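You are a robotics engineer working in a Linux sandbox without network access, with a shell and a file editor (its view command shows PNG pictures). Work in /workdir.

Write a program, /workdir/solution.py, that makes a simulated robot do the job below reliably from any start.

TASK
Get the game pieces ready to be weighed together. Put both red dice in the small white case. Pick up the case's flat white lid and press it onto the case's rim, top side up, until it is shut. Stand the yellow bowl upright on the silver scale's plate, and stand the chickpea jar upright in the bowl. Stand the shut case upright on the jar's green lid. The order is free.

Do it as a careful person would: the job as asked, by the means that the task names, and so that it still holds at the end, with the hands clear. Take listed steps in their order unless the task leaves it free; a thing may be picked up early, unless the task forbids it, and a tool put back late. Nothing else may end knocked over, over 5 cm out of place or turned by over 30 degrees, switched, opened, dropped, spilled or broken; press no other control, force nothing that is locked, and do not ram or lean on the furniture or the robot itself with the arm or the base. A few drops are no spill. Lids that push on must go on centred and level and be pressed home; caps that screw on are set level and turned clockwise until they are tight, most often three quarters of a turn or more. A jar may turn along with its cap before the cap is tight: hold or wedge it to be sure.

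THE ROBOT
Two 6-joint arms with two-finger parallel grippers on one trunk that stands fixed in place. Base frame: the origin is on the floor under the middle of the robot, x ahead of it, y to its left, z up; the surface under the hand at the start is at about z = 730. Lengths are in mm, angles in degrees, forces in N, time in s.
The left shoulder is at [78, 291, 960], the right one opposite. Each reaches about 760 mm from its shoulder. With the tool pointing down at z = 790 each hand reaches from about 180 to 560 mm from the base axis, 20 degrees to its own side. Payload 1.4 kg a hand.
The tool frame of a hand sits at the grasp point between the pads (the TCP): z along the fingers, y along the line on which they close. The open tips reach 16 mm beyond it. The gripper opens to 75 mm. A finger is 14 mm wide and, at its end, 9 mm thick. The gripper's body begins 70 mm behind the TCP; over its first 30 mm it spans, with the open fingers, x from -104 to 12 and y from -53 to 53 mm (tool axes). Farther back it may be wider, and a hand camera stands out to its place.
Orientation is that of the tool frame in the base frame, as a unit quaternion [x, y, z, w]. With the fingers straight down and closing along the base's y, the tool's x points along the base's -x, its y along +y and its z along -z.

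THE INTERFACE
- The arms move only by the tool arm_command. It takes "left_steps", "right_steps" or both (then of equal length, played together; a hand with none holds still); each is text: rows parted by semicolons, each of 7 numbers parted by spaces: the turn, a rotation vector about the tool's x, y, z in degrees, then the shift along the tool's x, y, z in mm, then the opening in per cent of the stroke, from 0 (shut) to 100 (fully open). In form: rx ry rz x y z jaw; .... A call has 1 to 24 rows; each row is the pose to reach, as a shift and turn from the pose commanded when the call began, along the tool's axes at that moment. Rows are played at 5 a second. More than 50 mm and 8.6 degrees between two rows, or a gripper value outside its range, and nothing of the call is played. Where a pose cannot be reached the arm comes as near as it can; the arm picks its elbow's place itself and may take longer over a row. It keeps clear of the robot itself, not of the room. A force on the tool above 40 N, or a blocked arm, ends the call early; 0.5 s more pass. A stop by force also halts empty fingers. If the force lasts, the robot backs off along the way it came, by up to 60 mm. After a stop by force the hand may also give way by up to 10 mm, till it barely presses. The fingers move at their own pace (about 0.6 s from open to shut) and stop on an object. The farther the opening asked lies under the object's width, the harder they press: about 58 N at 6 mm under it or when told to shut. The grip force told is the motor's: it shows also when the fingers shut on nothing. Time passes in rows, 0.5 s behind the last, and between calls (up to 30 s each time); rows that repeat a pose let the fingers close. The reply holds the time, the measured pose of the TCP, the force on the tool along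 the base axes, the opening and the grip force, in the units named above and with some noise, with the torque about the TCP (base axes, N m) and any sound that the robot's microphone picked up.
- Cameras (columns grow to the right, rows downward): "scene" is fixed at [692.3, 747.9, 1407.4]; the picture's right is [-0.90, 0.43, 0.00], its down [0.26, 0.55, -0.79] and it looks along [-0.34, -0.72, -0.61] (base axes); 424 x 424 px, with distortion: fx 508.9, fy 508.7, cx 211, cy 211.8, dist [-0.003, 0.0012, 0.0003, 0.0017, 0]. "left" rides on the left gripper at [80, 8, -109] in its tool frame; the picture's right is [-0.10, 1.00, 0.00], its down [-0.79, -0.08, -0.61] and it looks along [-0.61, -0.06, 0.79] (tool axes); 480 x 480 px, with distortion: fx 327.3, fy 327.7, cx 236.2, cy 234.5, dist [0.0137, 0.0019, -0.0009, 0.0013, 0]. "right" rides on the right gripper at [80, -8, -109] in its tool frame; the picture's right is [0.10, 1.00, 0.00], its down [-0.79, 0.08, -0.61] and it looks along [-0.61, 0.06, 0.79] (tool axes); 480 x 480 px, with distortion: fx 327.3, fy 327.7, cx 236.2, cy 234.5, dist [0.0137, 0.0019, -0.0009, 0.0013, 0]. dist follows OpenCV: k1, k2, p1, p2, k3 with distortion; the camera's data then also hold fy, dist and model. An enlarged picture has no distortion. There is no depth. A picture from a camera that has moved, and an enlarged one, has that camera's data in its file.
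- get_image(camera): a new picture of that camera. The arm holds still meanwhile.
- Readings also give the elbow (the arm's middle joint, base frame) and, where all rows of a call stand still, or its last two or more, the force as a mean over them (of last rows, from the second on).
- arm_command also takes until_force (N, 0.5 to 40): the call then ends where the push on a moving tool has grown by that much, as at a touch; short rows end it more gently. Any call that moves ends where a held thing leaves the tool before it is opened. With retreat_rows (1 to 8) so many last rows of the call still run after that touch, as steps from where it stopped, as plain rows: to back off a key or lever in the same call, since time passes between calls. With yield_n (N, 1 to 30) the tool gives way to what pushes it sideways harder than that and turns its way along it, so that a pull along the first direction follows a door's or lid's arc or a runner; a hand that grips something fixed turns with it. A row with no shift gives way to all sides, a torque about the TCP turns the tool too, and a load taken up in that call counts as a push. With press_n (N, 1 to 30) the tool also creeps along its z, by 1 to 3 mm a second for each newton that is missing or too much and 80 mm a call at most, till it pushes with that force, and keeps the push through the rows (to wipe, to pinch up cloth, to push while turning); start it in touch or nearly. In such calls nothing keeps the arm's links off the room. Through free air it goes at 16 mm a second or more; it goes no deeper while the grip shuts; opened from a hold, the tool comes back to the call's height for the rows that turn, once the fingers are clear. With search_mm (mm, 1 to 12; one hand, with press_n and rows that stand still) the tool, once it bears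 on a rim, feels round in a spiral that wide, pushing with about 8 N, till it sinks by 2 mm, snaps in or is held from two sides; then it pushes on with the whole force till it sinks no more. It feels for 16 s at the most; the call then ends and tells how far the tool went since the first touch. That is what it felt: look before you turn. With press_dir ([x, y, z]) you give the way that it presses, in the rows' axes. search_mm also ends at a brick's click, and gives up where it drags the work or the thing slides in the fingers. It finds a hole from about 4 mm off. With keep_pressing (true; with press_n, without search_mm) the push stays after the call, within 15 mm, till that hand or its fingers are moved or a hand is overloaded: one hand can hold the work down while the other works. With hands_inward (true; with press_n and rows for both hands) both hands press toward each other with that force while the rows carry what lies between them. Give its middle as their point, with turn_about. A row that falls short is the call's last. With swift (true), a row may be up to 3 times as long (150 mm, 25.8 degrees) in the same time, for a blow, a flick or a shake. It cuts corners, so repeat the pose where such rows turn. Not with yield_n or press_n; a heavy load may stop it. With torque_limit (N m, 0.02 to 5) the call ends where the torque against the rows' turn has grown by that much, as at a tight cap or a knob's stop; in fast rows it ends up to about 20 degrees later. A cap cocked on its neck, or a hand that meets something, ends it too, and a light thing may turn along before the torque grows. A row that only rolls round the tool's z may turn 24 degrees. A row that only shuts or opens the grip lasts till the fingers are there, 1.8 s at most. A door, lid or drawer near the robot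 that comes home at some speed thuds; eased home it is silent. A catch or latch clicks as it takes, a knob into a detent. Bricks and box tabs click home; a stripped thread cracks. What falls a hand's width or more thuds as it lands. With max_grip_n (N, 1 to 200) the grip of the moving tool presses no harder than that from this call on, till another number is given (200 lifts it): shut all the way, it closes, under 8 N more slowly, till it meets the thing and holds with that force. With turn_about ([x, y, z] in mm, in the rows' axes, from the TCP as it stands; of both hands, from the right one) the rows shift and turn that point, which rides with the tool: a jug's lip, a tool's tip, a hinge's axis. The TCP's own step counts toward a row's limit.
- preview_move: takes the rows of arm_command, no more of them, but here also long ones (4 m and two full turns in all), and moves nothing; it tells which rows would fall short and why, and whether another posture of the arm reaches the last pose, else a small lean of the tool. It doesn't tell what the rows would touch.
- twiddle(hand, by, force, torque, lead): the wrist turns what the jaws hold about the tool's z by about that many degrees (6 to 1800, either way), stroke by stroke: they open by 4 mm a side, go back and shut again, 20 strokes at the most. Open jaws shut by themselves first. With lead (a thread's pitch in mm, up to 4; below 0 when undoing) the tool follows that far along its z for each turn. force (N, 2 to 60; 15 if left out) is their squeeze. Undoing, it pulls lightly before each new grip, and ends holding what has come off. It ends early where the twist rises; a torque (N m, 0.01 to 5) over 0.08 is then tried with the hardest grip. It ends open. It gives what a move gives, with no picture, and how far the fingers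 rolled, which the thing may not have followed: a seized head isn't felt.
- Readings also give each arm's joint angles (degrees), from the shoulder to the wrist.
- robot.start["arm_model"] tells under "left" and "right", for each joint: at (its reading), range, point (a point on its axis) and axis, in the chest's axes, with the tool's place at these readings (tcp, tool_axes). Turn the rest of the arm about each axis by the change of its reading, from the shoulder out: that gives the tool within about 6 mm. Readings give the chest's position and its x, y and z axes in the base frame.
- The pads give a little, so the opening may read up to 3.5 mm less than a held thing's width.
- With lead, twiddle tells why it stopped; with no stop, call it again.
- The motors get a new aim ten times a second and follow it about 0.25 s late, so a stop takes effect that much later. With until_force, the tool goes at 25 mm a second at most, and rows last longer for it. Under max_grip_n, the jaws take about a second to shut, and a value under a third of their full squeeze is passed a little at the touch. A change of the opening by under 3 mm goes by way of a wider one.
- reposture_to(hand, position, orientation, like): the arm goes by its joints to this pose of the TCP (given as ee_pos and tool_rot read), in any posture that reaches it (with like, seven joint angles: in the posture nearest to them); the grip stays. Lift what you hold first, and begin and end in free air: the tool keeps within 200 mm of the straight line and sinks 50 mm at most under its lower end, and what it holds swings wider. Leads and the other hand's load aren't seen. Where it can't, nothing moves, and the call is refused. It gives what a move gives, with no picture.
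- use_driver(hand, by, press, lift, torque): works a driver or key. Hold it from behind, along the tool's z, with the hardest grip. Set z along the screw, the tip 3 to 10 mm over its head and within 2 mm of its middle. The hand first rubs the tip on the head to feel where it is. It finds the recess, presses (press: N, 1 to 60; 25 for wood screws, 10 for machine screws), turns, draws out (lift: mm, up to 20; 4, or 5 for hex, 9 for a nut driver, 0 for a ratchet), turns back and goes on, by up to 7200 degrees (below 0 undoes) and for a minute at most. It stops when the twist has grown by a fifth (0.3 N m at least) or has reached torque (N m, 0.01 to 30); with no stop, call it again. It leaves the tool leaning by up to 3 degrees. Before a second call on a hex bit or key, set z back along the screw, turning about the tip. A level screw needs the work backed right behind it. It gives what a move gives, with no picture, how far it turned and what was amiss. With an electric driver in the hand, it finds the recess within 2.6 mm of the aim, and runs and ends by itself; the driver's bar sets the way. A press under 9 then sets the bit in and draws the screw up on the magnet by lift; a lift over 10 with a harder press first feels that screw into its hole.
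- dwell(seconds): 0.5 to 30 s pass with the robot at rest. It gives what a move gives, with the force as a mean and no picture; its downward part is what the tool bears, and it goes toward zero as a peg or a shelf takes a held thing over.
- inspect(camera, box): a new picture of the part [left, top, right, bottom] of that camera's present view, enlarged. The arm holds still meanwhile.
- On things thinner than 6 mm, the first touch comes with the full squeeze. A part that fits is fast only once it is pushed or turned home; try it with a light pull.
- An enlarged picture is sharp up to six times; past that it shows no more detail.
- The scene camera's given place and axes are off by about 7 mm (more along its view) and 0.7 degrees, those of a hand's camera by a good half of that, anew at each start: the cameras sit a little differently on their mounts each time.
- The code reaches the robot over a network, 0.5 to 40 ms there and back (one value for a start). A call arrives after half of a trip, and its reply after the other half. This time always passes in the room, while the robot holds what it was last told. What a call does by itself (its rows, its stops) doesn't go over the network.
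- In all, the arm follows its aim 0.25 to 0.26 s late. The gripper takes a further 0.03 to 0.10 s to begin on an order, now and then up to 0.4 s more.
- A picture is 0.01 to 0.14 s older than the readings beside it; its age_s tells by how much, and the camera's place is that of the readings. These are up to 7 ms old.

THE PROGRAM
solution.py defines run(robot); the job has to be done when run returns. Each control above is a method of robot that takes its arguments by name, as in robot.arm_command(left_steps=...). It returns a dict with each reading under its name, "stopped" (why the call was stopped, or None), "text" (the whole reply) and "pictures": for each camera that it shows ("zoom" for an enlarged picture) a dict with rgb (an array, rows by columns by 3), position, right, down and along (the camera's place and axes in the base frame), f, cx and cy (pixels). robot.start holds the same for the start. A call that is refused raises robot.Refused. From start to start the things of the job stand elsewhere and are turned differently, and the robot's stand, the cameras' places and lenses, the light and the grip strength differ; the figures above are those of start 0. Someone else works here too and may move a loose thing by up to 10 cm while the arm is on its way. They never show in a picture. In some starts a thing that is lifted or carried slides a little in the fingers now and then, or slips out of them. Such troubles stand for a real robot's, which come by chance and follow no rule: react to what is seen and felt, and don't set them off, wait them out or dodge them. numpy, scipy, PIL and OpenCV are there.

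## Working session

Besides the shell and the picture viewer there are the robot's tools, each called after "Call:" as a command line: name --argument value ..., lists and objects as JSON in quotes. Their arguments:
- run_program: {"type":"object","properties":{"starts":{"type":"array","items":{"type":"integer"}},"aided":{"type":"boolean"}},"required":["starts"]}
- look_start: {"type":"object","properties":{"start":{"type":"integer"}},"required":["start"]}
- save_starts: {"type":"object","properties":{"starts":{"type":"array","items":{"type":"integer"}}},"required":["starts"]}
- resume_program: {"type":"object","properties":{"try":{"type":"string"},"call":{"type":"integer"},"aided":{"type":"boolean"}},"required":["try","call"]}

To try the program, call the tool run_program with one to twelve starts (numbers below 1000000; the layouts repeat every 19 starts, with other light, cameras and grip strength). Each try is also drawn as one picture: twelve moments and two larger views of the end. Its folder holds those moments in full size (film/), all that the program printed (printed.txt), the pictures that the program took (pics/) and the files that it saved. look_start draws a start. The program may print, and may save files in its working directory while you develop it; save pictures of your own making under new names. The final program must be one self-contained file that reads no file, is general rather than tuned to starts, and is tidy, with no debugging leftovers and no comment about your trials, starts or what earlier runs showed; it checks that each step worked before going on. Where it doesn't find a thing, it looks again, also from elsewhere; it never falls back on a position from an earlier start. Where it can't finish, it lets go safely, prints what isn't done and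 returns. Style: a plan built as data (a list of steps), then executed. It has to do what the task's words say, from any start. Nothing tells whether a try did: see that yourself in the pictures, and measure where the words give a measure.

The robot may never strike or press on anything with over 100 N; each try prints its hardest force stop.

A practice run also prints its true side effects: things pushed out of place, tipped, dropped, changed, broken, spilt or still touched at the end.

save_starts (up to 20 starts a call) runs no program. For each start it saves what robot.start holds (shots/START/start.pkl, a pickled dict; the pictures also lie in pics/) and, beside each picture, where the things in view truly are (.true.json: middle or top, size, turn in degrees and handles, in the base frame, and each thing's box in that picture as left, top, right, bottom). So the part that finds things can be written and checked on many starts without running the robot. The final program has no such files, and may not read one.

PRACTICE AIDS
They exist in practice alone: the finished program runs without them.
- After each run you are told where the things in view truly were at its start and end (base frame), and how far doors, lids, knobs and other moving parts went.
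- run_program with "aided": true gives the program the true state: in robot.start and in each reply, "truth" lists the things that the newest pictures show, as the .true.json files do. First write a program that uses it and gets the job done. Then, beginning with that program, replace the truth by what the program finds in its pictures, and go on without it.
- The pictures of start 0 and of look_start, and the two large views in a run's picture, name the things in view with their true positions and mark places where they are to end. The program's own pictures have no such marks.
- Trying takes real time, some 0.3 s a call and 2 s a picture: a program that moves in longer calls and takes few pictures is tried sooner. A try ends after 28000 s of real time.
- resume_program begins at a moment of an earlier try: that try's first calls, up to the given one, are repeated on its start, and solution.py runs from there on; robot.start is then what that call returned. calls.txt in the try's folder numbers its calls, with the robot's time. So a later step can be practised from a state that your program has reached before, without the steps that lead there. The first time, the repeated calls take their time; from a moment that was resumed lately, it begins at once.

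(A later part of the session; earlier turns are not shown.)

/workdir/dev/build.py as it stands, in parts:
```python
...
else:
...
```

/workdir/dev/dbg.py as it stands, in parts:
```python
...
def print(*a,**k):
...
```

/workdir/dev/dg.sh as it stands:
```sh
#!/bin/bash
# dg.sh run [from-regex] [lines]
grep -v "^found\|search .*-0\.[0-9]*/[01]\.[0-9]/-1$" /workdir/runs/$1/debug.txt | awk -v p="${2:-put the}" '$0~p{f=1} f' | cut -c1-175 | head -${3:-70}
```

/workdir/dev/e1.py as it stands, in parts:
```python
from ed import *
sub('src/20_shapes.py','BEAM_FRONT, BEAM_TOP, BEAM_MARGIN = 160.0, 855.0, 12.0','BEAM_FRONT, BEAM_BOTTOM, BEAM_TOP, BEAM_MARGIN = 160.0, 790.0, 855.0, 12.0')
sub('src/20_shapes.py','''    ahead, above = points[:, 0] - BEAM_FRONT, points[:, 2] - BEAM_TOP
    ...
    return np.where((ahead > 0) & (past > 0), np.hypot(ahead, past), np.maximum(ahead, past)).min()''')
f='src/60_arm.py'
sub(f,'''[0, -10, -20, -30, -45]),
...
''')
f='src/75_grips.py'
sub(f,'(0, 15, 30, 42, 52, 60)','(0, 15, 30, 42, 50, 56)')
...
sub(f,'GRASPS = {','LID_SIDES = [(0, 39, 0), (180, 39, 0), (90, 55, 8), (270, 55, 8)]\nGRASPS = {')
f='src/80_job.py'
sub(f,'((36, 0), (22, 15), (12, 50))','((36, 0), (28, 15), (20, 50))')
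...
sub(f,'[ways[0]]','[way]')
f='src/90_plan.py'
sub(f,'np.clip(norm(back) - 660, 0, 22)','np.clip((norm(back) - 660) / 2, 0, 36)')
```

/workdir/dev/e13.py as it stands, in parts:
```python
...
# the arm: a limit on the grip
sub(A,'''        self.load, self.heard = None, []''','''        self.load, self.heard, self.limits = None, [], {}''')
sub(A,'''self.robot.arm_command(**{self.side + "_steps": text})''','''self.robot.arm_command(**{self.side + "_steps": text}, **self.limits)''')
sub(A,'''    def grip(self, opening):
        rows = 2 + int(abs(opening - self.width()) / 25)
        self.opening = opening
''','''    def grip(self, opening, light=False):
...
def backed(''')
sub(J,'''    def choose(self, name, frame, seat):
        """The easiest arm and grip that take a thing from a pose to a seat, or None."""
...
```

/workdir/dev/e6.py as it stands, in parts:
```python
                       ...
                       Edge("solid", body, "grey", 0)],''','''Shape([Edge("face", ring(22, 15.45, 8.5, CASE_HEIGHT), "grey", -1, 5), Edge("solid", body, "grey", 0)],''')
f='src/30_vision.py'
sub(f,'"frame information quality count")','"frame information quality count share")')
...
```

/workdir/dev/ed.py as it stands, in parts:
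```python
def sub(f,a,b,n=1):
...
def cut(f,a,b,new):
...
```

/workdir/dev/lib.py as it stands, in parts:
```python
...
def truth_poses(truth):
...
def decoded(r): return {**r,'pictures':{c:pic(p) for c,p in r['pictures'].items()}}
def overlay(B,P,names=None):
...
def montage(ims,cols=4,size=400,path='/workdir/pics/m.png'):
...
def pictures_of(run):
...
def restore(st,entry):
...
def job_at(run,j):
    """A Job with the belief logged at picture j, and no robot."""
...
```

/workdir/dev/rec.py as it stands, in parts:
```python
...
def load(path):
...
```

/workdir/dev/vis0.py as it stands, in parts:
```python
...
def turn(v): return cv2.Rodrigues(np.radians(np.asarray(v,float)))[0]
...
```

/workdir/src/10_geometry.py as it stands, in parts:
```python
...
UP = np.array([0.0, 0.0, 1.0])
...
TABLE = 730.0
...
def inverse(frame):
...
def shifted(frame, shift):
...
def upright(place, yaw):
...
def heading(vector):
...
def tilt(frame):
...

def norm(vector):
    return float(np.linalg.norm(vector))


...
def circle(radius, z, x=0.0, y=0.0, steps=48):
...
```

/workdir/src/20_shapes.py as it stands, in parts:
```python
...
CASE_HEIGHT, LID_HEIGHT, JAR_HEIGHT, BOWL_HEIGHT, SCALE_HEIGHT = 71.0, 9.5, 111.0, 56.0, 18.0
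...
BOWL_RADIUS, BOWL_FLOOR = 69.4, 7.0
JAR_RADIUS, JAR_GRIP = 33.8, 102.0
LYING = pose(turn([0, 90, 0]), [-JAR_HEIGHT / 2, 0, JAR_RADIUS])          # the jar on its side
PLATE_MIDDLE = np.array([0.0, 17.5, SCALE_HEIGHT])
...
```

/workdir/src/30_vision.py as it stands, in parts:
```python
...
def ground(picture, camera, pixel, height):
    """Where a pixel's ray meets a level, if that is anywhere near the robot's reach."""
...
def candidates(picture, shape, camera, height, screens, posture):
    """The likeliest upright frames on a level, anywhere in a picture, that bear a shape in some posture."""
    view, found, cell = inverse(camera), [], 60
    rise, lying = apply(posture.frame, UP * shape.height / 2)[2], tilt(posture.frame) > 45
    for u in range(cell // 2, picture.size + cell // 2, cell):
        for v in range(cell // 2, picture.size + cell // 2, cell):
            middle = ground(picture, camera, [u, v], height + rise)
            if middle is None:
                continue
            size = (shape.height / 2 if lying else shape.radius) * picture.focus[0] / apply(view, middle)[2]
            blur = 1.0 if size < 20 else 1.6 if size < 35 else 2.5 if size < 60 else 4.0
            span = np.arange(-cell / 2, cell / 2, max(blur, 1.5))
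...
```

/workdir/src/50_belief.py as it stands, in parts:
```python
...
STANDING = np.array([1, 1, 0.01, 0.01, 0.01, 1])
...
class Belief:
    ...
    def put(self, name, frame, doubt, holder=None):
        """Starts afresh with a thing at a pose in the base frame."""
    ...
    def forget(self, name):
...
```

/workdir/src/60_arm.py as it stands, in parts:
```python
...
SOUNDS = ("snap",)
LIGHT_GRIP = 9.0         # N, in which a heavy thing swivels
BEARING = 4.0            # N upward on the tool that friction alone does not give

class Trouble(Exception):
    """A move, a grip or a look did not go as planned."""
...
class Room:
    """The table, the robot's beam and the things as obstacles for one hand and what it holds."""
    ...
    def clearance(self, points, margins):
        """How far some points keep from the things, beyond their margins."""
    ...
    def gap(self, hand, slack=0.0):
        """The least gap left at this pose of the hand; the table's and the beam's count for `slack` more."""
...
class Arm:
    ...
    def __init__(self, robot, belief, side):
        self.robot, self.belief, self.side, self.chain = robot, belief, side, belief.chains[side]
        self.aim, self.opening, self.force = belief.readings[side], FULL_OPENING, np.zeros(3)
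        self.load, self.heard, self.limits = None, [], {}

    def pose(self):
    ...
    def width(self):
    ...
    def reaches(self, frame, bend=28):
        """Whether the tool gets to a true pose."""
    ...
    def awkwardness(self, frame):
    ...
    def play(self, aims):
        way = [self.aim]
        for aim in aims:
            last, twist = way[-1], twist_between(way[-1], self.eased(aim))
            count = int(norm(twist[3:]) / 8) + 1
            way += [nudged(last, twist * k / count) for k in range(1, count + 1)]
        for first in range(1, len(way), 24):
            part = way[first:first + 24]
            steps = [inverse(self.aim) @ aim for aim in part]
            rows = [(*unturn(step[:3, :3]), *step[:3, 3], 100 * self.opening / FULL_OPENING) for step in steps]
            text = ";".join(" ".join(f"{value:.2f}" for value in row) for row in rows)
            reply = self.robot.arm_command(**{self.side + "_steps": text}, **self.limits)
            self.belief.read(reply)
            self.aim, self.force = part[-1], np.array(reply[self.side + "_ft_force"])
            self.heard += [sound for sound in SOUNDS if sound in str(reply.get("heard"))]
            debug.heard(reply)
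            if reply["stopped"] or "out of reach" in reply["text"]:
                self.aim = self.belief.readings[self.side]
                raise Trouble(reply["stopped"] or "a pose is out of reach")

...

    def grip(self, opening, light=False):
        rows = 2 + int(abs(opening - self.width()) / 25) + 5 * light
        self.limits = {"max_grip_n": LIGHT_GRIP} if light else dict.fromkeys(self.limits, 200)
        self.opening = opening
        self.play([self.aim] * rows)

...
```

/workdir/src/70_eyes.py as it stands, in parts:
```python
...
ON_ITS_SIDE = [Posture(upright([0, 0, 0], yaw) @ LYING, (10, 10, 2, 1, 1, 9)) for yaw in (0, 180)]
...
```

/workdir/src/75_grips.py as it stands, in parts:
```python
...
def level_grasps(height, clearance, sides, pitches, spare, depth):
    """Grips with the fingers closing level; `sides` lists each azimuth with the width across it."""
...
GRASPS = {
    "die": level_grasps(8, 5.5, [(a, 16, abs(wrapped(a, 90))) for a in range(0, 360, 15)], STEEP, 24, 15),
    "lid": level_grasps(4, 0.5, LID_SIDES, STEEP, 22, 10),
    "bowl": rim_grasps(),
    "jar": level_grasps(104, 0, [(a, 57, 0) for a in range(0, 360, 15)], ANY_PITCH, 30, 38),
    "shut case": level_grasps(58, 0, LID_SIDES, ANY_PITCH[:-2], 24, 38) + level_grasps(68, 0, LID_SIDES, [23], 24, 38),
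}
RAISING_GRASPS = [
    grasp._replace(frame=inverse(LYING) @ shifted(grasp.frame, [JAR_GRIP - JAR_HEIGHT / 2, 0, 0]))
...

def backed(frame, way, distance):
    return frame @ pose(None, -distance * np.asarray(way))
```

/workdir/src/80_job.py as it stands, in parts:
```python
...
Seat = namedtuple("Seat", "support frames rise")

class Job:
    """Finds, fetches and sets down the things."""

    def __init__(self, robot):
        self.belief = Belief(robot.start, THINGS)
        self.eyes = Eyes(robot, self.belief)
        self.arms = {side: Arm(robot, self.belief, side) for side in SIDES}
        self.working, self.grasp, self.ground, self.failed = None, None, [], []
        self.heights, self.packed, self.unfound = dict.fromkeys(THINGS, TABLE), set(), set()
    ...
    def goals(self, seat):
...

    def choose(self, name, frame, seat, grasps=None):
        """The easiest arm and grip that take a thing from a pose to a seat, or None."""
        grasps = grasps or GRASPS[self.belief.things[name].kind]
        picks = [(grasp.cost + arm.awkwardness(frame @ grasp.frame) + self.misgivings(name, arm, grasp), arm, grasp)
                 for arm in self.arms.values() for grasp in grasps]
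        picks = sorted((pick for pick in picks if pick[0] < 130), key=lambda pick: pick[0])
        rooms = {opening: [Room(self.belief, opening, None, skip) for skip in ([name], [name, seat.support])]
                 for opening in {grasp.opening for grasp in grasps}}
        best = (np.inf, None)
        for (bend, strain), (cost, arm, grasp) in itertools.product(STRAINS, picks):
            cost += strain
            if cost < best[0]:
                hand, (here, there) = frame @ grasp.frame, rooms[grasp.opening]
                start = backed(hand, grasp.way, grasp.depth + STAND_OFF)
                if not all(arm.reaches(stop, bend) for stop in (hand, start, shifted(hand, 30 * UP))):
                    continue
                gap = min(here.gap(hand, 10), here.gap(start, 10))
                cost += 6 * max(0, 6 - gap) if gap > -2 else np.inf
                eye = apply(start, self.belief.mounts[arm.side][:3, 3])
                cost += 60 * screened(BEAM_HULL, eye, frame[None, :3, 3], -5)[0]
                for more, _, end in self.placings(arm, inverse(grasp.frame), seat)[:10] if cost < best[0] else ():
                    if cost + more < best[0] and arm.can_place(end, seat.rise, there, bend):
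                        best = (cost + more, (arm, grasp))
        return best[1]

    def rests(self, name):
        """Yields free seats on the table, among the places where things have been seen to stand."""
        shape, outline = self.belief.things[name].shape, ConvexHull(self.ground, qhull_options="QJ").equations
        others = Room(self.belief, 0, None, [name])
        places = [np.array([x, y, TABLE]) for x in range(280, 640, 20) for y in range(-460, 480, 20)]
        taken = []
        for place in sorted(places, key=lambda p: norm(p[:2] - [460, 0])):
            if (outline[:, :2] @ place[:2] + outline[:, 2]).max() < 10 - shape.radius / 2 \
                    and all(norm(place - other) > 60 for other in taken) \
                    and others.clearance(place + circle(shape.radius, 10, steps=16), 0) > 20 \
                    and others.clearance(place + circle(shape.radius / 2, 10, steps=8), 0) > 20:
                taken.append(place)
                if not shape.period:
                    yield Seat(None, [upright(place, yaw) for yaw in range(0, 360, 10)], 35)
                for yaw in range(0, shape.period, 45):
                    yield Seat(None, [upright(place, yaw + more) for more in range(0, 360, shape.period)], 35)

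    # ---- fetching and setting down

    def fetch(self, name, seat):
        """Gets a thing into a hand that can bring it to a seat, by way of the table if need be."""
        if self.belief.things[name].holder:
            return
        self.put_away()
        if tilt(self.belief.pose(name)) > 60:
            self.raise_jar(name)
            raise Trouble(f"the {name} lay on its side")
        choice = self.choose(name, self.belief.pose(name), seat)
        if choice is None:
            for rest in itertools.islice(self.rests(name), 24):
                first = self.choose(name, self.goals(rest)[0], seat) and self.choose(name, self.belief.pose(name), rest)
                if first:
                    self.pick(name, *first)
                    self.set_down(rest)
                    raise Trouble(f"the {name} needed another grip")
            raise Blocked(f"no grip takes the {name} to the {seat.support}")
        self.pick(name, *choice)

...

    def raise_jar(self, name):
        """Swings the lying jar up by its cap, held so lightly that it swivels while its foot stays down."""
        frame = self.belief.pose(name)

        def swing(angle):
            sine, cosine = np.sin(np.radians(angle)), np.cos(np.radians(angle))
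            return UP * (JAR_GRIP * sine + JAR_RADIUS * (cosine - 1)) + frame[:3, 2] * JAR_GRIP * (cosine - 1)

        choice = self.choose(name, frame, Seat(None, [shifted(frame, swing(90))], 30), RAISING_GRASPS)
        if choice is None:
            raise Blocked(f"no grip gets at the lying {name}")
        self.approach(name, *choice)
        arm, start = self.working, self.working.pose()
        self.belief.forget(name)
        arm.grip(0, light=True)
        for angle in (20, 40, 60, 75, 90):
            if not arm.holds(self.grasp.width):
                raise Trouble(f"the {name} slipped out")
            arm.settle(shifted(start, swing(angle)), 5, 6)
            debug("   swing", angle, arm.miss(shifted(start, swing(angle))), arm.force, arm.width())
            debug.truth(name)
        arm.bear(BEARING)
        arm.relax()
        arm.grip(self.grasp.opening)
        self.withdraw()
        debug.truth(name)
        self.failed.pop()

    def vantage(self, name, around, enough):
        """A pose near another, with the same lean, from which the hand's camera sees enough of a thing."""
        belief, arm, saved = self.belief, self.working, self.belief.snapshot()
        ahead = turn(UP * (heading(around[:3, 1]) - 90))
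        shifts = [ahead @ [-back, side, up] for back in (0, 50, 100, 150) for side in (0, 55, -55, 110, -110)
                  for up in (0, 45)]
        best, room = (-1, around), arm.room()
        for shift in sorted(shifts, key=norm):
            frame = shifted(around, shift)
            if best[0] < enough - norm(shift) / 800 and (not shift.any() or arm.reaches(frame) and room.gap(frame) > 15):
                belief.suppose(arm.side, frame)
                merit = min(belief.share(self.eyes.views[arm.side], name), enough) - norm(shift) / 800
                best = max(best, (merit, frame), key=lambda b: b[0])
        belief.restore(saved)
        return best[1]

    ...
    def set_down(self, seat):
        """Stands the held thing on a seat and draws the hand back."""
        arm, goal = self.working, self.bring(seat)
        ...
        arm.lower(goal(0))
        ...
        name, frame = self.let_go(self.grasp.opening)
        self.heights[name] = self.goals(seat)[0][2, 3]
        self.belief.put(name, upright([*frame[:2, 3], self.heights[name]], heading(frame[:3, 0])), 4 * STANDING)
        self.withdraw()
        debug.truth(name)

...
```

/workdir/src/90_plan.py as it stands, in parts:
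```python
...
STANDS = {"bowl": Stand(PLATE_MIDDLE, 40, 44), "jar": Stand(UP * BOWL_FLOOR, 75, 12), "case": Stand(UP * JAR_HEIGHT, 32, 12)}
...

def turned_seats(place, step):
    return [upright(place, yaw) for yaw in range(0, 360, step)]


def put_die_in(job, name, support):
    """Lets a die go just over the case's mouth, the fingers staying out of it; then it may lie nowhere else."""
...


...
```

```bash
cd /workdir/dev; cat ed.py; cp -r ../src /tmp/src_e13; python3 - <<'E'
from ed import *
cut('src/80_job.py','    def raise_jar(self, name):','    def vantage(self','')
sub('src/80_job.py','''        if tilt(self.belief.pose(name)) > 60:
            self.raise_jar(name)
            raise Trouble(f"the {name} lay on its side")
''','')
sub('src/80_job.py','''    def choose(self, name, frame, seat, grasps=None):''','''    def choose(self, name, frame, seat):''')
sub('src/80_job.py','''        grasps = grasps or GRASPS[self.belief.things[name].kind]
''','''        grasps = [grasp for grasp in GRASPS[self.belief.things[name].kind]
                  if tilt(frame) < 60 or abs((frame @ grasp.frame)[2, 1]) < 0.12]
''')
cut('src/75_grips.py','RAISING_GRASPS = [','\n\ndef backed','')
sub('src/60_arm.py','''    def grip(self, opening, light=False):
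        rows = 2 + int(abs(opening - self.width()) / 25) + 5 * light
        self.limits = {"max_grip_n": LIGHT_GRIP} if light else dict.fromkeys(self.limits, 200)
''','''    def grip(self, opening):
        rows = 2 + int(abs(opening - self.width()) / 25)
''')
sub('src/60_arm.py',', **self.limits)',')')
sub('src/60_arm.py','self.load, self.heard, self.limits = None, [], {}','self.load, self.heard = None, []')
sub('src/60_arm.py','LIGHT_GRIP = 9.0         # N, in which a heavy thing swivels\n','')
sub('src/20_shapes.py','JAR_RADIUS, JAR_GRIP = 33.8, 102.0','JAR_RADIUS = 33.8')
E
grep -n "JAR_GRIP\|light\|limits" ../src/*.py; sed -n '/def pick/,/def vantage/p' ../src/80_job.py; tail -12 ../src/75_grips.py; cat t_plan.py
```

```text
def sub(f,a,b,n=1):
    f='/workdir/'+f;s=open(f).read();assert s.count(a)>=1,(f,a);assert n==0 or s.count(a)==1,('many',f,a);open(f,'w').write(s.replace(a,b))
def cut(f,a,b,new):
    f='/workdir/'+f;s=open(f).read();i=s.index(a);j=s.index(b,i+1) if b else len(s);open(f,'w').write(s[:i]+new+s[j:])
../src/20_shapes.py:86:    """The outlines of both fingers as their own camera sees them, dark on a lighter ground."""
    def pick(self, name, arm, grasp):
        belief = self.belief
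        self.approach(name, arm, grasp)
        arm.grip(0)
        debug("  width", arm.width())
        if not arm.holds(grasp.width):
            self.lose(name)
        planned = inverse(grasp.frame)
        slid = twist_between(planned, inverse(arm.pose()) @ belief.pose(name)) * FREE_IN_GRIP
        belief.put(name, arm.pose() @ nudged(planned, slid), GRIP_DOUBT, arm.side)
        arm.load, belief.payloads[arm.side] = name, MASSES.get(name, 0.0)
        lifted = shifted(arm.pose(), 35 * UP)
        arm.settle(lifted, 5)
        self.eyes.look(arm.side, name)
        debug.truth(name)
        if not arm.holds(grasp.width):
            raise Trouble(f"the {name} slipped out")
        self.failed.pop()

    def vantage(self, name, around, enough):
LID_SIDES = [(0, 39, 0), (180, 39, 0), (90, 55, 8), (270, 55, 8)]
GRASPS = {
    "die": level_grasps(8, 5.5, [(a, 16, abs(wrapped(a, 90))) for a in range(0, 360, 15)], STEEP, 24, 15),
    "lid": level_grasps(4, 0.5, LID_SIDES, STEEP, 22, 10),
    "bowl": rim_grasps(),
    "jar": level_grasps(104, 0, [(a, 57, 0) for a in range(0, 360, 15)], ANY_PITCH, 30, 38),
    "shut case": level_grasps(58, 0, LID_SIDES, ANY_PITCH[:-2], 24, 38) + level_grasps(68, 0, LID_SIDES, [23], 24, 38),
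}


def backed(frame, way, distance):
    return frame @ pose(None, -distance * np.asarray(way))
from lib import *
import time,json,types
for s in eval(sys.argv[1]):
    st=pickle.load(open(f'/workdir/shots/{s}/start.pkl','rb'));J=Job(types.SimpleNamespace(start=st));B=J.belief;t0=time.time();tr=[]
    for f in glob.glob(f'/workdir/shots/{s}/pics/*.true.json'):
        x=json.load(open(f));tr+=[t for t in (x['things'] if isinstance(x,dict) else x) if not any(t['name']==u['name'] and t.get('centre')==u.get('centre') for u in tr)]
    for n,f in truth_poses(tr).items():B.put(n,f,STANDING);J.ground.append(f[:2,3])
    out=[]
    def go(n,seat):
        c=J.choose(n,B.pose(n),seat)
        if not c:
            for k,rest in enumerate(itertools.islice(J.rests(n),24)):
                c=J.choose(n,J.goals(rest)[0],seat);f=c and J.choose(n,B.pose(n),rest)
                if f:out.append(f'RELAY{k}{f[0].side[0]}{rest.frames[0][:2,3]}');B.put(n,J.goals(rest)[0],STANDING);break
            else:out.append(n+' FAIL');return
        a,g=c;p=a.polar(B.pose(n)@g.frame);h=[h for _,k,h in J.placings(a,inverse(g.frame),seat) if a.reaches(h,10)][0];q=a.polar(h)
        out.append(f"{n}:{a.side[0]} p{60+p[5]:.0f} c{g.cost:.0f} {p[0]:.0f}/{p[3]:.0f}>{q[0]:.0f}/{q[3]:.0f} e{a.chain.solve(h,True)[2]:.0f}")
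    for d in ('die 1','die 2'):go(d,Seat('case',[f@pose(turn(l))@pose(None,-8*UP) for l in [np.zeros(3)]+[a*l for a in np.eye(3)[:2] for l in (-30,-15,15,30)] for f in turned_seats(UP*81,90)],40));B.forget(d)
    go('lid',Seat('case',turned_seats(UP*65,180),50));B.forget('lid');B.things['case'].kind='shut case'
    def so(job,n,sup,shift=0):go(n,Seat(sup,turned_seats(STANDS[n].place+shift,10),STANDS[n].rise));B.put(n,B.pose(sup)@upright(STANDS[n].place+shift,0),STANDING)
    import lib;lib.stand_on=so
    stand_on_plate(J,'bowl','scale');so(J,'jar','bowl');so(J,'case','jar')
    print(s,' | '.join(out),round(time.time()-t0),flush=True)
```

```bash
cd /workdir/dev; cat > t_hang.py <<'E'
from lib import *
for d in sorted(glob.glob('/workdir/runs/02[01]_*/log.pkl'))+glob.glob('/workdir/runs/022_start9/log.pkl'):
    L=load(os.path.dirname(d));st=decoded(L[0][2]);first={};held=None;out={};B=None
    for n,k,r,_ in L[1:]:
        if 'belief' in r:
            b=r['belief'];held=[(nm,t[2]) for nm,t in b['things'].items() if t[2]]
            for nm,t in b['things'].items():
                if t[1] is not None and not t[2] and nm not in first:first[nm]=t[1][:2,3]
        if n=='arm_command' and held and len(first)>5:
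            nm,side=held[0]
            if r[side+'_gripper_force']>10:
                eq=ConvexHull(list(first.values()),qhull_options='QJ').equations;p=np.array(r[side+'_ee_pos'])
                out[nm]=max(out.get(nm,-99),int((eq[:,:2]@p[:2]+eq[:,2]).max()))
    print(d.split('/')[-2],out,flush=True)
E
timeout 550 python3 t_hang.py
```

```text
020_start40 {'die 1': 2, 'die 2': 6, 'lid': 56, 'bowl': 34, 'jar': 40, 'case': 51}
020_start44 {'die 1': 2, 'die 2': -1, 'lid': -2, 'bowl': -26, 'jar': 53, 'case': 29}
020_start47 {'die 1': -40, 'die 2': -39, 'lid': 9, 'bowl': 64, 'jar': 34, 'case': 74}
020_start48 {'die 1': 6, 'die 2': 8, 'lid': 4, 'bowl': -35, 'jar': 12, 'case': 16}
020_start50 {'die 1': -6, 'die 2': -6, 'lid': -1, 'bowl': 45, 'jar': 5, 'case': 61}
020_start51 {'die 1': -43, 'die 2': -45, 'lid': -46, 'bowl': -66, 'jar': -14, 'case': 78}
020_start53 {'die 1': 16, 'die 2': 48, 'lid': 15, 'bowl': -31, 'jar': 22, 'case': 37}
020_start55 {'die 1': 0, 'die 2': -2, 'lid': -1, 'bowl': 50, 'jar': 44, 'case': 49}
020_start56 {'die 1': -4, 'die 2': -4, 'lid': -15, 'bowl': -47, 'jar': 2, 'case': 4}
020_start57 {'die 1': -96, 'die 2': -96, 'lid': -95, 'bowl': 0, 'jar': 31, 'case': 30}
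020_start58 {'die 1': -5, 'die 2': -8, 'lid': -6, 'bowl': 35, 'jar': 35, 'case': 32}
020_start60 {'die 1': 10, 'die 2': 35, 'lid': 11, 'bowl': -51, 'jar': -1, 'case': 16}
021_start76 {'die 1': -99, 'die 2': -96, 'lid': -99, 'bowl': 2, 'jar': 20, 'case': 17}
021_start78 {'die 1': -14, 'die 2': -14, 'lid': 46, 'bowl': -24, 'jar': 34, 'case': 33}
021_start79 {'die 1': -1, 'die 2': 2, 'lid': 2, 'bowl': 30, 'jar': 13, 'case': 10}
021_start80 {'die 1': -54, 'die 2': -54, 'lid': -96, 'bowl': -61, 'jar': -2, 'case': 3}
021_start81 {'die 1': -70, 'die 2': -71, 'lid': -64, 'bowl': -1, 'jar': 21, 'case': 31}
021_start82 {'die 1': 28, 'die 2': 0, 'lid': -3, 'bowl': -29, 'jar': 55, 'case': 43}
021_start83 {'die 1': -27, 'die 2': -28, 'lid': -1, 'bowl': -41, 'jar': 19, 'case': 69}
021_start84 {'die 1': 6, 'die 2': 6, 'lid': 53, 'bowl': -19, 'jar': 40, 'case': 16}
021_start85 {'die 1': -29, 'die 2': -31, 'lid': -29, 'bowl': 53, 'jar': 16, 'case': 19}
021_start86 {'die 1': -7, 'die 2': -5, 'lid': -5, 'bowl': -8, 'jar': 66, 'case': 12}
021_start87 {'die 1': 9, 'die 2': 45, 'lid': 9, 'bowl': -38, 'jar': 33, 'case': 4}
```

```bash
cd /workdir/dev; cat > t_lyp.py <<'E'
from lib import *
import time,json,types
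for s,(x,y) in {4:(449,-158),14:(563,-329),7:(408,-203),9:(471,-277),3:(560,100)}.items():
    st=pickle.load(open(f'/workdir/shots/{s}/start.pkl','rb'));J=Job(types.SimpleNamespace(start=st));B=J.belief;t0=time.time();tr=[]
    for f in glob.glob(f'/workdir/shots/{s}/pics/*.true.json'):
        z=json.load(open(f));tr+=[t for t in (z['things'] if isinstance(z,dict) else z) if not any(t['name']==u['name'] and t.get('centre')==u.get('centre') for u in tr)]
    for n,f in truth_poses(tr).items():B.put(n,f,STANDING);J.ground.append(f[:2,3])
    for n in ('die 1','die 2','lid'):B.forget(n)
    B.put('bowl',B.pose('scale')@pose(None,PLATE_MIDDLE),STANDING);seat=Seat('bowl',turned_seats(STANDS['jar'].place,10),75);out=[]
    for yaw in range(0,360,45):
        B.put('jar',upright([x,y,TABLE],yaw)@LYING,STANDING);n='jar';c=J.choose(n,B.pose(n),seat);tag=''
        if not c:
            for k,rest in enumerate(itertools.islice(J.rests(n),24)):
                c=J.choose(n,J.goals(rest)[0],seat) and J.choose(n,B.pose(n),rest)
                if c:tag=f'R{k}';break
        out.append(f"{yaw}:{tag}{c[0].side[0]}{90-tilt(c[1].frame@pose(turn([180,0,0]))):.0f}" if c else f'{yaw}:FAIL')
    print(s,' '.join(out),round(time.time()-t0),flush=True)
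E
timeout 550 python3 t_lyp.py
```

```text
4 0:FAIL 45:FAIL 90:FAIL 135:FAIL 180:FAIL 225:FAIL 270:r42 315:FAIL 178
```

```bash
cd /workdir/dev; cat > t_lyq.py <<'E'
from lib import *
import time,json,types
s=4;x,y=449,-158
st=pickle.load(open(f'/workdir/shots/{s}/start.pkl','rb'));J=Job(types.SimpleNamespace(start=st));B=J.belief
a=J.arms['right'];print(a.chain.range)
room=Room(B,75)
for r in (300,380,460,540):
  for yaw in range(0,360,45):
    fr=upright([60+r,-300,TABLE],yaw)@LYING;o=[]
    for g in GRASPS['jar']:
        h=fr@g.frame
        if abs(h[2,1])<0.12 and h[2,2]<0:
            ok=all(a.reaches(q,22) for q in (h,backed(h,g.way,83),shifted(h,30*UP)))
            if ok:o.append(f"{90-tilt(g.frame@pose(turn([180,0,0]))):.0f}{'' if g.frame[1,1]>0 else 'f'}/g{room.gap(h,10):.0f}/c{g.cost+a.awkwardness(h):.0f}")
    print(r,yaw,' '.join(o))
E
timeout 550 python3 t_lyq.py
```

```text
[[-148.  173.]
 [ -88.  118.]
 [   2.  175.]
 [ -88.   88.]
 [   2.  178.]
 [-118.  118.]]
300 0 
300 45 18/g36/c39
300 90 50/g4/c33 42/g21/c37 35/g35/c41 29/g36/c44 23/g36/c47 18/g36/c49
300 135 29/g34/c64 23/g36/c67 18/g36/c70
300 180 
300 225 29/g34/c64 23/g36/c67 18/g36/c70
300 270 50/g4/c33 42/g21/c37 35/g35/c41 29/g36/c44 23/g36/c47 18/g36/c49
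300 315 18/g36/c39
380 0 
380 45 
380 90 42/g21/c38 35/g35/c41 29/g36/c44 23/g36/c48 18/g36/c50
380 135 50/g4/c54 42/g21/c58 35/g35/c62 70f/g-24/c16
380 180 
380 225 60/g-17/c49 50/g4/c54 42/g21/c58 35/g35/c62 70f/g-24/c16
380 270 42/g21/c38 35/g35/c41 29/g36/c44 23/g36/c48 18/g36/c50
380 315 
460 0 
460 45 
460 90 23/g36/c49 18/g36/c51
460 135 70f/g-24/c15 80f/g-53/c10
460 180 
460 225 70f/g-24/c15 80f/g-53/c10
460 270 23/g36/c49 18/g36/c51
460 315 
540 0 
540 45 
540 90 
540 135 70f/g-24/c17 80f/g-53/c12
540 180 70f/g-24/c11
540 225 70f/g-24/c17 80f/g-53/c12
540 270 
540 315 
```

```bash
cd /workdir/dev; python3 - <<'E'
from ed import *
sub('src/80_job.py','''        grasps = [grasp for grasp in GRASPS[self.belief.things[name].kind]
                  if tilt(frame) < 60 or abs((frame @ grasp.frame)[2, 1]) < 0.12]
''','''        grasps = LYING_GRASPS if lies(frame) else GRASPS[self.belief.things[name].kind]
''')
sub('src/10_geometry.py','''def norm(vector):''','''def lies(frame):
    return tilt(frame) > 60


def norm(vector):''')
sub('src/30_vision.py','tilt(posture.frame) > 45','lies(posture.frame)')
sub('src/75_grips.py','''}


def backed''','''}
LYING_GRASPS = [grasp._replace(frame=inverse(LYING) @ shifted(grasp.frame, [103 - JAR_HEIGHT / 2, 0, 0]))
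                for grasp in level_grasps(JAR_RADIUS, 0, [(0, 57, 0)], (130, 120, 110, 90, 75, 60, 45), 30, 45)
                + level_grasps(JAR_RADIUS, 0, [(180, 57, 0)], (90, 75, 60, 45), 30, 45)]


def backed''')
cut('src/80_job.py','    def rests(self, name):','    # ---- fetching and setting down','''    def rests(self, name):
        """Yields free seats on the table, among the places where things have been seen to stand."""
        shape, outline = self.belief.things[name].shape, ConvexHull(self.ground, qhull_options="QJ").equations
        others, lying = Room(self.belief, 0, None, [name]), lies(self.belief.pose(name))
        radius = 55 if lying else shape.radius
        places = [np.array([x, y, TABLE]) for x in range(280, 640, 20) for y in range(-460, 480, 20)]
        taken = []
        for place in sorted(places, key=lambda p: norm(p[:2] - [400 if lying else 460, 0])):
            if (outline[:, :2] @ place[:2] + outline[:, 2]).max() < 10 - radius / 2 \\
                    and all(norm(place - other) > 60 for other in taken) \\
                    and others.clearance(place + circle(radius, 10, steps=16), 0) > 20 \\
                    and others.clearance(place + circle(radius / 2, 10, steps=8), 0) > 20:
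                taken.append(place)
                if lying:
                    yield from (Seat(None, [upright(place, yaw) @ LYING], 35) for yaw in range(0, 360, 60))
                elif not shape.period:
                    yield Seat(None, turned_seats(place, 10), 35)
                for yaw in range(0, shape.period, 45):
                    yield Seat(None, [upright(place, yaw + more) for more in range(0, 360, shape.period)], 35)

''')
cut('src/90_plan.py','def turned_seats','def put_die_in','')
sub('src/80_job.py','''class Job:''','''def turned_seats(place, step):
    return [upright(place, yaw) for yaw in range(0, 360, step)]


class Job:''')
sub('src/80_job.py','''        self.heights[name] = self.goals(seat)[0][2, 3]
        self.belief.put(name, upright([*frame[:2, 3], self.heights[name]], heading(frame[:3, 0])), 4 * STANDING)
''','''        if lies(frame):
            self.belief.put(name, frame, ON_ITS_SIDE[0].doubt)
        else:
            self.heights[name] = self.goals(seat)[0][2, 3]
            self.belief.put(name, upright([*frame[:2, 3], self.heights[name]], heading(frame[:3, 0])), 4 * STANDING)
''')
E
sed -i 's/range(0,360,45)/range(0,360,60)/' t_lyp.py; timeout 560 python3 t_lyp.py
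```

```text
4 0:r-0 60:r-0 120:r-0 180:R1l30 240:R2r0 300:r-0 2
14 0:R5r-15 60:R5r-15 120:r30 180:R5r15 240:r-0 300:R5r-15 9
7 0:r-0 60:r-0 120:r-0 180:l30 240:r40 300:r-0 1
9 0:r-0 60:FAIL 120:FAIL 180:R2r15 240:r20 300:r-0 12
3 0:R11l-30 60:FAIL 120:R1l15 180:R1l15 240:R11r30 300:R11l-30 17
```

```bash
cd /workdir; cat > dev/x_short.py <<'E'
PLAN=PLAN[3:5]
E
sed -i 's/t0>2400/t0>1500/' dev/rec.py; python3 dev/build.py dev/x_drop.py dev/x_short.py; rm -f runs/01*/log.pkl
```

```text
(no output)
```

Call:
run_program --starts '[4,14,7,10,12,16]' --aided true

```text
start 4: the program ran to its end; ended at 302 s after 201 calls; force stops 0; side effects: none; picture: runs/024_start4/film.png
truly, at the start (base frame, mm): dice middle [317.0, -65.0, 738.0], turned 2.0 degrees; small case middle [418.0, -25.0, 765.0], turned 77.0 degrees; dice middle [284.0, -26.0, 738.0], turned -169.0 degrees; bowl middle [448.0, -189.0, 758.0], turned -21.0 degrees; kitchen scale pan top [629.0, -88.0, 748.0], turned -135.0 degrees; chickpea jar middle [664.0, 285.0, 784.0], turned -85.0 degrees; chickpea jar lid middle [664.0, 285.0, 834.0], turned -85.0 degrees; small case lid middle [484.0, 88.0, 735.0], turned -135.0 degrees; kitchen scale tare button middle [517.0, -53.0, 749.0], slid to -0.0 (shut 0.0, open 2.0); kitchen scale middle [617.0, -75.0, 739.0], turned -135.0 degrees
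truly, at the end (base frame, mm): dice middle [317.0, -65.0, 738.0], turned 2.0 degrees; small case middle [418.0, -25.0, 765.0], turned 77.0 degrees; dice middle [284.0, -26.0, 738.0], turned -169.0 degrees; bowl middle [643.0, -89.0, 776.0], turned 43.0 degrees; chickpea jar middle [644.0, -91.0, 809.0], turned 110.0 degrees; chickpea jar lid middle [644.0, -91.0, 859.0], turned 110.0 degrees
truly, parts that move: kitchen scale tare button slides from 0 (shut) to 2 (open) mm: -0 at the start, -0 to -0 on the way, -0 at the end
stand the bowl on the scale
stand the jar in the bowl
DROP jar [533.1 -92.1 849.4]
  trouble: a held thing left the tool
stand the jar in the bowl
  trouble: the jar needed another grip
stand the jar in the bowl
the job is done

start 14: the program crashed; ended at 715 s after 294 calls; force stops 0; side effects: pea jar tipped; pea jar was dropped, not set down; pea jar/cap was dropped, not set down; picture: runs/024_start14/film.png
truly, at the start (base frame, mm): dice middle [472.0, -109.0, 738.0], turned -103.0 degrees; small case middle [417.0, 17.0, 765.0], turned 37.0 degrees; dice middle [394.0, 77.0, 738.0], turned -127.0 degrees; bowl middle [453.0, -311.0, 758.0], turned 130.0 degrees; kitchen scale pan top [712.0, -176.0, 748.0], turned -135.0 degrees; chickpea jar middle [626.0, 121.0, 784.0], turned 90.0 degrees; chickpea jar lid middle [626.0, 121.0, 834.0], turned 90.0 degrees; kitchen scale tare button middle [600.0, -141.0, 749.0], slid to -0.0 (shut 0.0, open 2.0); small case lid middle [566.0, -1.0, 735.0], turned -135.0 degrees
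truly, at the end (base frame, mm): dice middle [472.0, -109.0, 738.0], turned -103.0 degrees; small case middle [417.0, 17.0, 765.0], turned 37.0 degrees; dice middle [394.0, 77.0, 738.0], turned -127.0 degrees; bowl middle [711.0, -175.0, 776.0], turned 112.0 degrees; kitchen scale pan top [712.0, -176.0, 748.0], turned -135.0 degrees; chickpea jar middle [573.0, -349.0, 764.0], turned 138.0 degrees; chickpea jar lid middle [543.0, -388.0, 764.0], turned 138.0 degrees; kitchen scale tare button middle [600.0, -141.0, 749.0], slid to -0.0 (shut 0.0, open 2.0)
truly, parts that move: kitchen scale tare button slides from 0 (shut) to 2 (open) mm: -0 at the start, -0 to -0 on the way, -0 at the end
stand the bowl on the scale
stand the jar in the bowl
DROP jar [ 651.2 -254.   855.1]
  trouble: a held thing left the tool
  trouble: can't find the jar
stand the jar in the bowl
Traceback (most recent call last):
  File "solution.py", line 2081, in run
    _run(R)
    ~~~~^^^
  File "solution.py", line 1968, in run
    trouble = attempt(robot, job, job.find, [step.thing, step.support]) \
              ~~~~~~~^^^^^^^^^^^^^^^^^^^^^^^^^^^^^^^^^^^^^^^^^^^^^^^^^^
  File "solution.py", line 1946, in attempt
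    action(*arguments)
    ~~~~~~^^^^^^^^^^^^
  File "solution.py", line 1530, in find
    missing = [name for name in missing if not self.discover(name, picture)]
                                               ~~~~~~~~~~~~~^^^^^^^^^^^^^^^
  File "solution.py", line 1509, in discover
    or any(self.eyes.search(name, picture, height) for height in {TABLE, self.heights[name]})):
       ~~~^^^^^^^^^^^^^^^^^^^^^^^^^^^^^^^^^^^^^^^^^^^^^^^^^^^^^^^^^^^^^^^^^^^^^^^^^^^^^^^^^^^
  File "solution.py", line 1509, in <genexpr>
    or any(self.eyes.search(name, picture, height) for height in {TABLE, self.heights[name]})):
           ~~~~~~~~~~~~~~~~^^^^^^^^^^^^^^^^^^^^^^^
  File "solution.py", line 1351, in search
    closer, trials = self.close_up(camera, [name], 20), []
                     ~~~~~~~~~~~~~^^^^^^^^^^^^^^^^^^^^
  File "solution.py", line 1225, in close_up
    reply = self.robot.inspect(camera=camera, box=[left, top, left + side, top + side])
  File "solution.py", line 1996, in call
    if time.time()-s.t0>1500:raise SystemError('dev time limit')
                             ^^^^^^^^^^^^^^^^^^^^^^^^^^^^^^^^^^^
SystemError: dev time limit

start 7: the program ran to its end; ended at 203 s after 141 calls; force stops 0; side effects: pea jar/cap was dropped, not set down; picture: runs/024_start7/film.png
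truly, at the start (base frame, mm): dice middle [215.0, -120.0, 738.0], turned -105.0 degrees; small case middle [346.0, -30.0, 765.0], turned 20.0 degrees; dice middle [373.0, 45.0, 738.0], turned -160.0 degrees; bowl middle [383.0, -261.0, 758.0], turned 111.0 degrees; kitchen scale pan top [567.0, -102.0, 748.0], turned -135.0 degrees; chickpea jar middle [632.0, 84.0, 784.0], turned -111.0 degrees; chickpea jar lid middle [632.0, 84.0, 834.0], turned -111.0 degrees; kitchen scale tare button middle [455.0, -67.0, 749.0], slid to -0.0 (shut 0.0, open 2.0); small case lid middle [421.0, 74.0, 735.0], turned -135.0 degrees; kitchen scale middle [554.0, -89.0, 739.0], turned -135.0 degrees
truly, at the end (base frame, mm): dice middle [215.0, -120.0, 738.0], turned -105.0 degrees; small case middle [346.0, -30.0, 765.0], turned 20.0 degrees; dice middle [373.0, 45.0, 738.0], turned -160.0 degrees; bowl middle [572.0, -104.0, 776.0], turned 164.0 degrees; kitchen scale pan top [569.0, -102.0, 748.0], turned -136.0 degrees; chickpea jar middle [574.0, -101.0, 809.0], turned -159.0 degrees; chickpea jar lid middle [574.0, -101.0, 859.0], turned -159.0 degrees
truly, parts that move: kitchen scale tare button slides from 0 (shut) to 2 (open) mm: -0 at the start, -0 to -0 on the way, -0 at the end
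stand the bowl on the scale
stand the jar in the bowl
DROP jar [532.4  74.8 841.3]
  trouble: a held thing left the tool
stand the jar in the bowl
the job is done

start 10: the program ran to its end; ended at 312 s after 169 calls; force stops 0; side effects: pea jar tipped; pea jar was dropped, not set down; picture: runs/024_start10/film.png
truly, at the start (base frame, mm): dice middle [362.0, -39.0, 738.0], turned -152.0 degrees; small case middle [409.0, -171.0, 765.0], turned 26.0 degrees; dice middle [278.0, -121.0, 738.0], turned -131.0 degrees; bowl middle [649.0, -185.0, 758.0], turned 8.0 degrees; kitchen scale pan top [607.0, 3.0, 748.0], turned -90.0 degrees; chickpea jar middle [472.0, 169.0, 784.0], turned -74.0 degrees; chickpea jar lid middle [472.0, 169.0, 834.0], turned -74.0 degrees; small case lid middle [380.0, 24.0, 735.0], turned -90.0 degrees; kitchen scale tare button middle [503.0, -52.0, 749.0], slid to -0.0 (shut 0.0, open 2.0); kitchen scale middle [589.0, 3.0, 739.0], turned -90.0 degrees
truly, at the end (base frame, mm): dice middle [362.0, -39.0, 738.0], turned -152.0 degrees; small case middle [409.0, -171.0, 765.0], turned 26.0 degrees; dice middle [278.0, -121.0, 738.0], turned -131.0 degrees; bowl middle [604.0, 1.0, 776.0], turned -11.0 degrees; kitchen scale pan top [607.0, 3.0, 748.0], turned -90.0 degrees; chickpea jar middle [622.0, 129.0, 764.0], turned -109.0 degrees; chickpea jar lid middle [669.0, 113.0, 764.0], turned -109.0 degrees
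truly, parts that move: kitchen scale tare button slides from 0 (shut) to 2 (open) mm: -0 at the start, -0 to -0 on the way, -0 at the end
stand the bowl on the scale
  trouble: the bowl is not where it was
stand the bowl on the scale
stand the jar in the bowl
DROP jar [551.  170.7 843.1]
  trouble: a held thing left the tool
stand the jar in the bowl
  trouble: no grip takes the jar to the bowl
stand the jar in the bowl
  trouble: no grip takes the jar to the bowl
stand the jar in the bowl
  trouble: no grip takes the jar to the bowl
stand the jar in the bowl
  trouble: no grip takes the jar to the bowl
stand the jar in the bowl
  trouble: no grip takes the jar to the bowl
not done: stand the jar in the bowl

start 12: the program ran to its end; ended at 247 s after 123 calls; force stops 0; side effects: pea jar tipped; pea jar was dropped, not set down; pea jar/cap was dropped, not set down; picture: runs/024_start12/film.png
truly, at the start (base frame, mm): dice middle [380.0, -38.0, 738.0], turned 73.0 degrees; small case middle [351.0, -100.0, 765.0], turned -133.0 degrees; dice middle [320.0, -47.0, 738.0], turned -143.0 degrees; bowl middle [395.0, -247.0, 758.0], turned -40.0 degrees; kitchen scale pan top [569.0, -148.0, 748.0], turned -135.0 degrees; chickpea jar middle [597.0, 223.0, 784.0], turned -114.0 degrees; chickpea jar lid middle [597.0, 223.0, 834.0], turned -115.0 degrees; small case lid middle [423.0, 27.0, 735.0], turned -135.0 degrees; kitchen scale tare button middle [456.0, -114.0, 749.0], slid to -0.0 (shut 0.0, open 2.0); kitchen scale middle [556.0, -136.0, 739.0], turned -135.0 degrees
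truly, at the end (base frame, mm): dice middle [380.0, -38.0, 738.0], turned 73.0 degrees; small case middle [351.0, -100.0, 765.0], turned -133.0 degrees; dice middle [320.0, -47.0, 738.0], turned -143.0 degrees; bowl middle [569.0, -149.0, 776.0], turned -12.0 degrees; chickpea jar middle [481.0, 118.0, 764.0], turned -127.0 degrees; chickpea jar lid middle [441.0, 148.0, 764.0], turned -127.0 degrees
truly, parts that move: kitchen scale tare button slides from 0 (shut) to 2 (open) mm: -0 at the start, -0 to -0 on the way, -0 at the end
stand the bowl on the scale
stand the jar in the bowl
DROP jar [563.1  56.7 833.5]
  trouble: a held thing left the tool
stand the jar in the bowl
  trouble: no grip takes the jar to the bowl
stand the jar in the bowl
  trouble: no grip takes the jar to the bowl
stand the jar in the bowl
  trouble: no grip takes the jar to the bowl
stand the jar in the bowl
  trouble: no grip takes the jar to the bowl
stand the jar in the bowl
  trouble: no grip takes the jar to the bowl
not done: stand the jar in the bowl

start 16: the program ran to its end; ended at 202 s after 137 calls; force stops 0; side effects: none; picture: runs/024_start16/film.png
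truly, at the start (base frame, mm): dice middle [211.0, -37.0, 738.0], turned -32.0 degrees; small case middle [320.0, -84.0, 765.0], turned 56.0 degrees; dice middle [424.0, -69.0, 738.0], turned -119.0 degrees; bowl middle [463.0, -339.0, 758.0], turned -117.0 degrees; kitchen scale pan top [591.0, -126.0, 748.0], turned -135.0 degrees; chickpea jar middle [550.0, 153.0, 784.0], turned -124.0 degrees; chickpea jar lid middle [550.0, 153.0, 834.0], turned -124.0 degrees; small case lid middle [445.0, 50.0, 735.0], turned -135.0 degrees; kitchen scale tare button middle [479.0, -91.0, 749.0], slid to -0.0 (shut 0.0, open 2.0); kitchen scale middle [578.0, -113.0, 739.0], turned -135.0 degrees
truly, at the end (base frame, mm): dice middle [211.0, -37.0, 738.0], turned -32.0 degrees; small case middle [320.0, -84.0, 765.0], turned 56.0 degrees; dice middle [424.0, -69.0, 738.0], turned -119.0 degrees; bowl middle [589.0, -127.0, 776.0], turned -132.0 degrees; kitchen scale pan top [591.0, -126.0, 748.0], turned -135.0 degrees; chickpea jar middle [591.0, -130.0, 809.0], turned 71.0 degrees; chickpea jar lid middle [591.0, -130.0, 859.0], turned 71.0 degrees
truly, parts that move: kitchen scale tare button slides from 0 (shut) to 2 (open) mm: -0 at the start, -0 to -0 on the way, -0 at the end
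stand the bowl on the scale
stand the jar in the bowl
DROP jar [556.7  90.  811.1]
  trouble: a held thing left the tool
stand the jar in the bowl
the job is done
```

```bash
cd /workdir/dev; for s in 4 7 16; do echo == $s; ./dg.sh 024_start$s "DROP" 400 | grep -v "^   #" | head -34; done; echo == 14;  grep -A400 DROP ../runs/024_start14/debug.txt | grep "search" | grep " s " | head -24 | cut -c1-100
```

```text
== 4
DROP jar [533.1 -92.1 849.4]
   TRUTH jar [439, -150, 764] yaw -59 tilt 90 err [ 92.6  56.6 139.4]
  trouble: a held thing left the tool
stand the jar in the bowl
pick jar right [357.4  16.1 789.7  16.1  -0.   30.4  -0. ]
   ^ better True
  at grasp [-0.3  0.5  0.2 -0.1 -0.  -0.2] [ 0.3 -1.1  1.7]
   TRUTH jar [439, -150, 764] yaw -59 tilt 90 err [ 2.7 -3.2  5.2]
  width 56.4
   TRUTH jar [439, -149, 795] yaw -59 tilt 90 err [ 0.8 -3.5  6.9]
   TRUTH jar [418, -135, 774] yaw 30 tilt 91 err [ 1.6 -3.9  5.3]
   lower 7 [ 0.9  0.2 -4.2  0.1 -0.1  0. ] [-5.4 -2.4  4.2]
   bear 0 0.0 [-5.4 -2.4  4.2] []
   TRUTH jar [417, -135, 763] yaw 30 tilt 91 err [ 1.4 -3.9  5. ]
   TRUTH jar [416, -135, 763] yaw 30 tilt 90 err [ 2.6 -4.5  5.5]
  trouble: the jar needed another grip
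   STALE jar [416.0, -135.0, 763.0] 90 [-24.5  44.5]
stand the jar in the bowl
pick jar right [399.3  17.7 777.4 -78.8  -0.1  30.1  -0. ]
  at grasp [-0.   0.7  0.7  0.1 -0.   0.1] [0.4 0.  2.3]
   TRUTH jar [416, -135, 763] yaw 30 tilt 90 err [ 0.7 -0.1  3.4]
  width 55.5
   TRUTH jar [414, -135, 795] yaw 29 tilt 91 err [-0.5 -0.8  4.4]
   TRUTH bowl [643, -89, 776] yaw 43 tilt 0 err [1.  0.1 0.2] | jar [642, -91, 825] yaw 110 tilt 1 err [ 2.   2.1 -0.1]
   lower 6 [ 0.2 -0.1  0.1 -0.1  0.3  0. ] [-3.8  0.   1.6]
   bear 2 2.0 [-2.7  0.1  4.5] []
   TRUTH jar [643, -91, 809] yaw 110 tilt 1 err [ 0.9  1.5 -1.9]
   TRUTH jar [644, -91, 809] yaw 110 tilt 0 err [1.1 2.6 0.2]
  stands [-0.  -0.3 -0.1] 0.3
the job is done
== 7
DROP jar [532.4  74.8 841.3]
   TRUTH jar [529, 76, 784] yaw -135 tilt 0 err [  2.5  -0.5 111.3]
  trouble: a held thing left the tool
stand the jar in the bowl
pick jar right [592.3  38.6 840.4   6.9   0.  -10.   -0. ]
  at grasp [-0.2 -1.3  0.4 -0.1 -0.2  0.1] [-5.  -4.  -0.1]
   TRUTH jar [529, 76, 784] yaw -135 tilt 0 err [-0.8 -0.2  0. ]
  width 55.6
   TRUTH jar [527, 75, 822] yaw -135 tilt 0 err [-0.1 -0.2  1.4]
   TRUTH bowl [572, -104, 776] yaw 165 tilt 0 err [-2.7  1.  -1. ] | jar [570, -102, 824] yaw -159 tilt 2 err [-0.9 -0.6 -0.5]
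   lower 6 [-0.7 -0.4 -0.4 -0.1  0.2 -0. ] [-0.7  0.1  0.8]
   bear 2 1.6 [-2.   0.   4.7] []
   TRUTH jar [574, -101, 809] yaw -159 tilt 1 err [-1.7 -0.1 -2.2]
   TRUTH jar [574, -101, 809] yaw -159 tilt 0 err [-0.5  1.5 -1. ]
  stands [ 5.   0.2 -0.1] 0.5
the job is done
== 16
DROP jar [556.7  90.  811.1]
   TRUTH jar [524, 181, 764] yaw -163 tilt 90 err [ 31.6 -90.6 101.1]
  trouble: a held thing left the tool
stand the jar in the bowl
pick jar left [451.3  -9.2 774.2 116.3   0.2  49.6   0.1]
  at grasp [ 0.7  0.6  1.4  0.  -0.2  0. ] [ 2.3  0.  -2.4]
   TRUTH jar [524, 181, 764] yaw -163 tilt 90 err [-3.  -1.4 -0.2]
  width 56.3
   TRUTH jar [523, 183, 797] yaw -162 tilt 89 err [-1.2 -1.6  1. ]
   TRUTH bowl [589, -127, 776] yaw -132 tilt 0 err [-2.2 -2.3 -0.8] | jar [588, -128, 821] yaw 71 tilt 1 err [-0.6 -1.9  2.3]
   lower 8 [-0.8  1.  -2.8  0.7  0.7 -0.2] [-3.6  2.3  1.5]
   bear 2 2.3 [-0.9 -0.3  4. ] []
   TRUTH jar [590, -129, 810] yaw 71 tilt 2 err [-2.  -1.6 -1.2]
   TRUTH jar [591, -130, 809] yaw 71 tilt 0 err [-1.6 -3.  -0.8]
  stands [ 2.4 -1.6 -0.1] 0.5
the job is done
== 14
   #26 s search jar-0.21/0.5/-1
   #27 s search jar-0.74/0.7/-1
   #28 s search jar-0.11/0.9/-1
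   #29 s search jar-0.43/1.0/-1
   #30 s search jar-0.40/0.7/-1
   #31 s search jar-0.38/0.8/-1
   #32 s search jar-0.19/0.5/-1
   #41 s search jar-0.14/0.5/-1
   #42 s search jar-0.70/0.7/-1
   #43 s search jar-0.16/0.9/-1
   #44 s search jar-0.24/0.7/-1
   #45 s search jar-0.43/1.0/-1
   #46 s search jar-0.40/0.7/-1
   #47 s search jar-0.40/0.7/-1
   #48 s search jar-0.23/0.5/-1
   #128 s search jar-0.15/0.5/-1
   #129 s search jar-0.70/0.7/-1
   #130 s search jar-0.18/0.9/-1
   #131 s search jar-0.35/0.8/-1
   #132 s search jar-0.44/1.0/-1
   #133 s search jar-0.40/0.7/-1
   #134 s search jar-0.36/0.7/-1
   #135 s search jar-0.15/1.0/-1
   #136 s search jar-0.17/0.5/-1
```

```bash
cd /workdir/dev; python3 - <<'E'
from ed import *
sub('src/80_job.py','for rest in itertools.islice(self.rests(name), 24):','for rest in self.rests(name):')
E
cat > t_lyr.py <<'E'
from lib import *
import time
for run in ('024_start10','024_start12'):
    st,P=pictures_of(run);J=job_at(run,len(P)-1);B=J.belief;t0=time.time();n='jar';J.ground.append(np.array([500,200]))
    for m in ('die 1','die 2','lid'):B.forget(m)
    seat=Seat('bowl',turned_seats(STANDS['jar'].place,10),75);print(B.pose(n)[:3,3],B.pose(n)[:3,2]);o=[]
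    for k,rest in enumerate(J.rests(n)):
        a=J.choose(n,J.goals(rest)[0],seat);b=a and J.choose(n,B.pose(n),rest);o.append('2' if b else '1' if a else '.')
        if b:break
    print(run,''.join(o),round(time.time()-t0))
st,P=pictures_of('024_start14');ims=[]
for j in (25,27):
    B,p=restore(st,P[j]);ims.append(overlay(B,p))
montage(ims,2,500)
E
timeout 500 python3 t_lyr.py
```

```text
[572.65 148.45 763.36] [ 0.94 -0.33  0.  ]
024_start10 111.11111.11111..1 6
[525.4   84.35 763.61] [-0.79  0.61 -0.  ]
024_start12 .2 1
```

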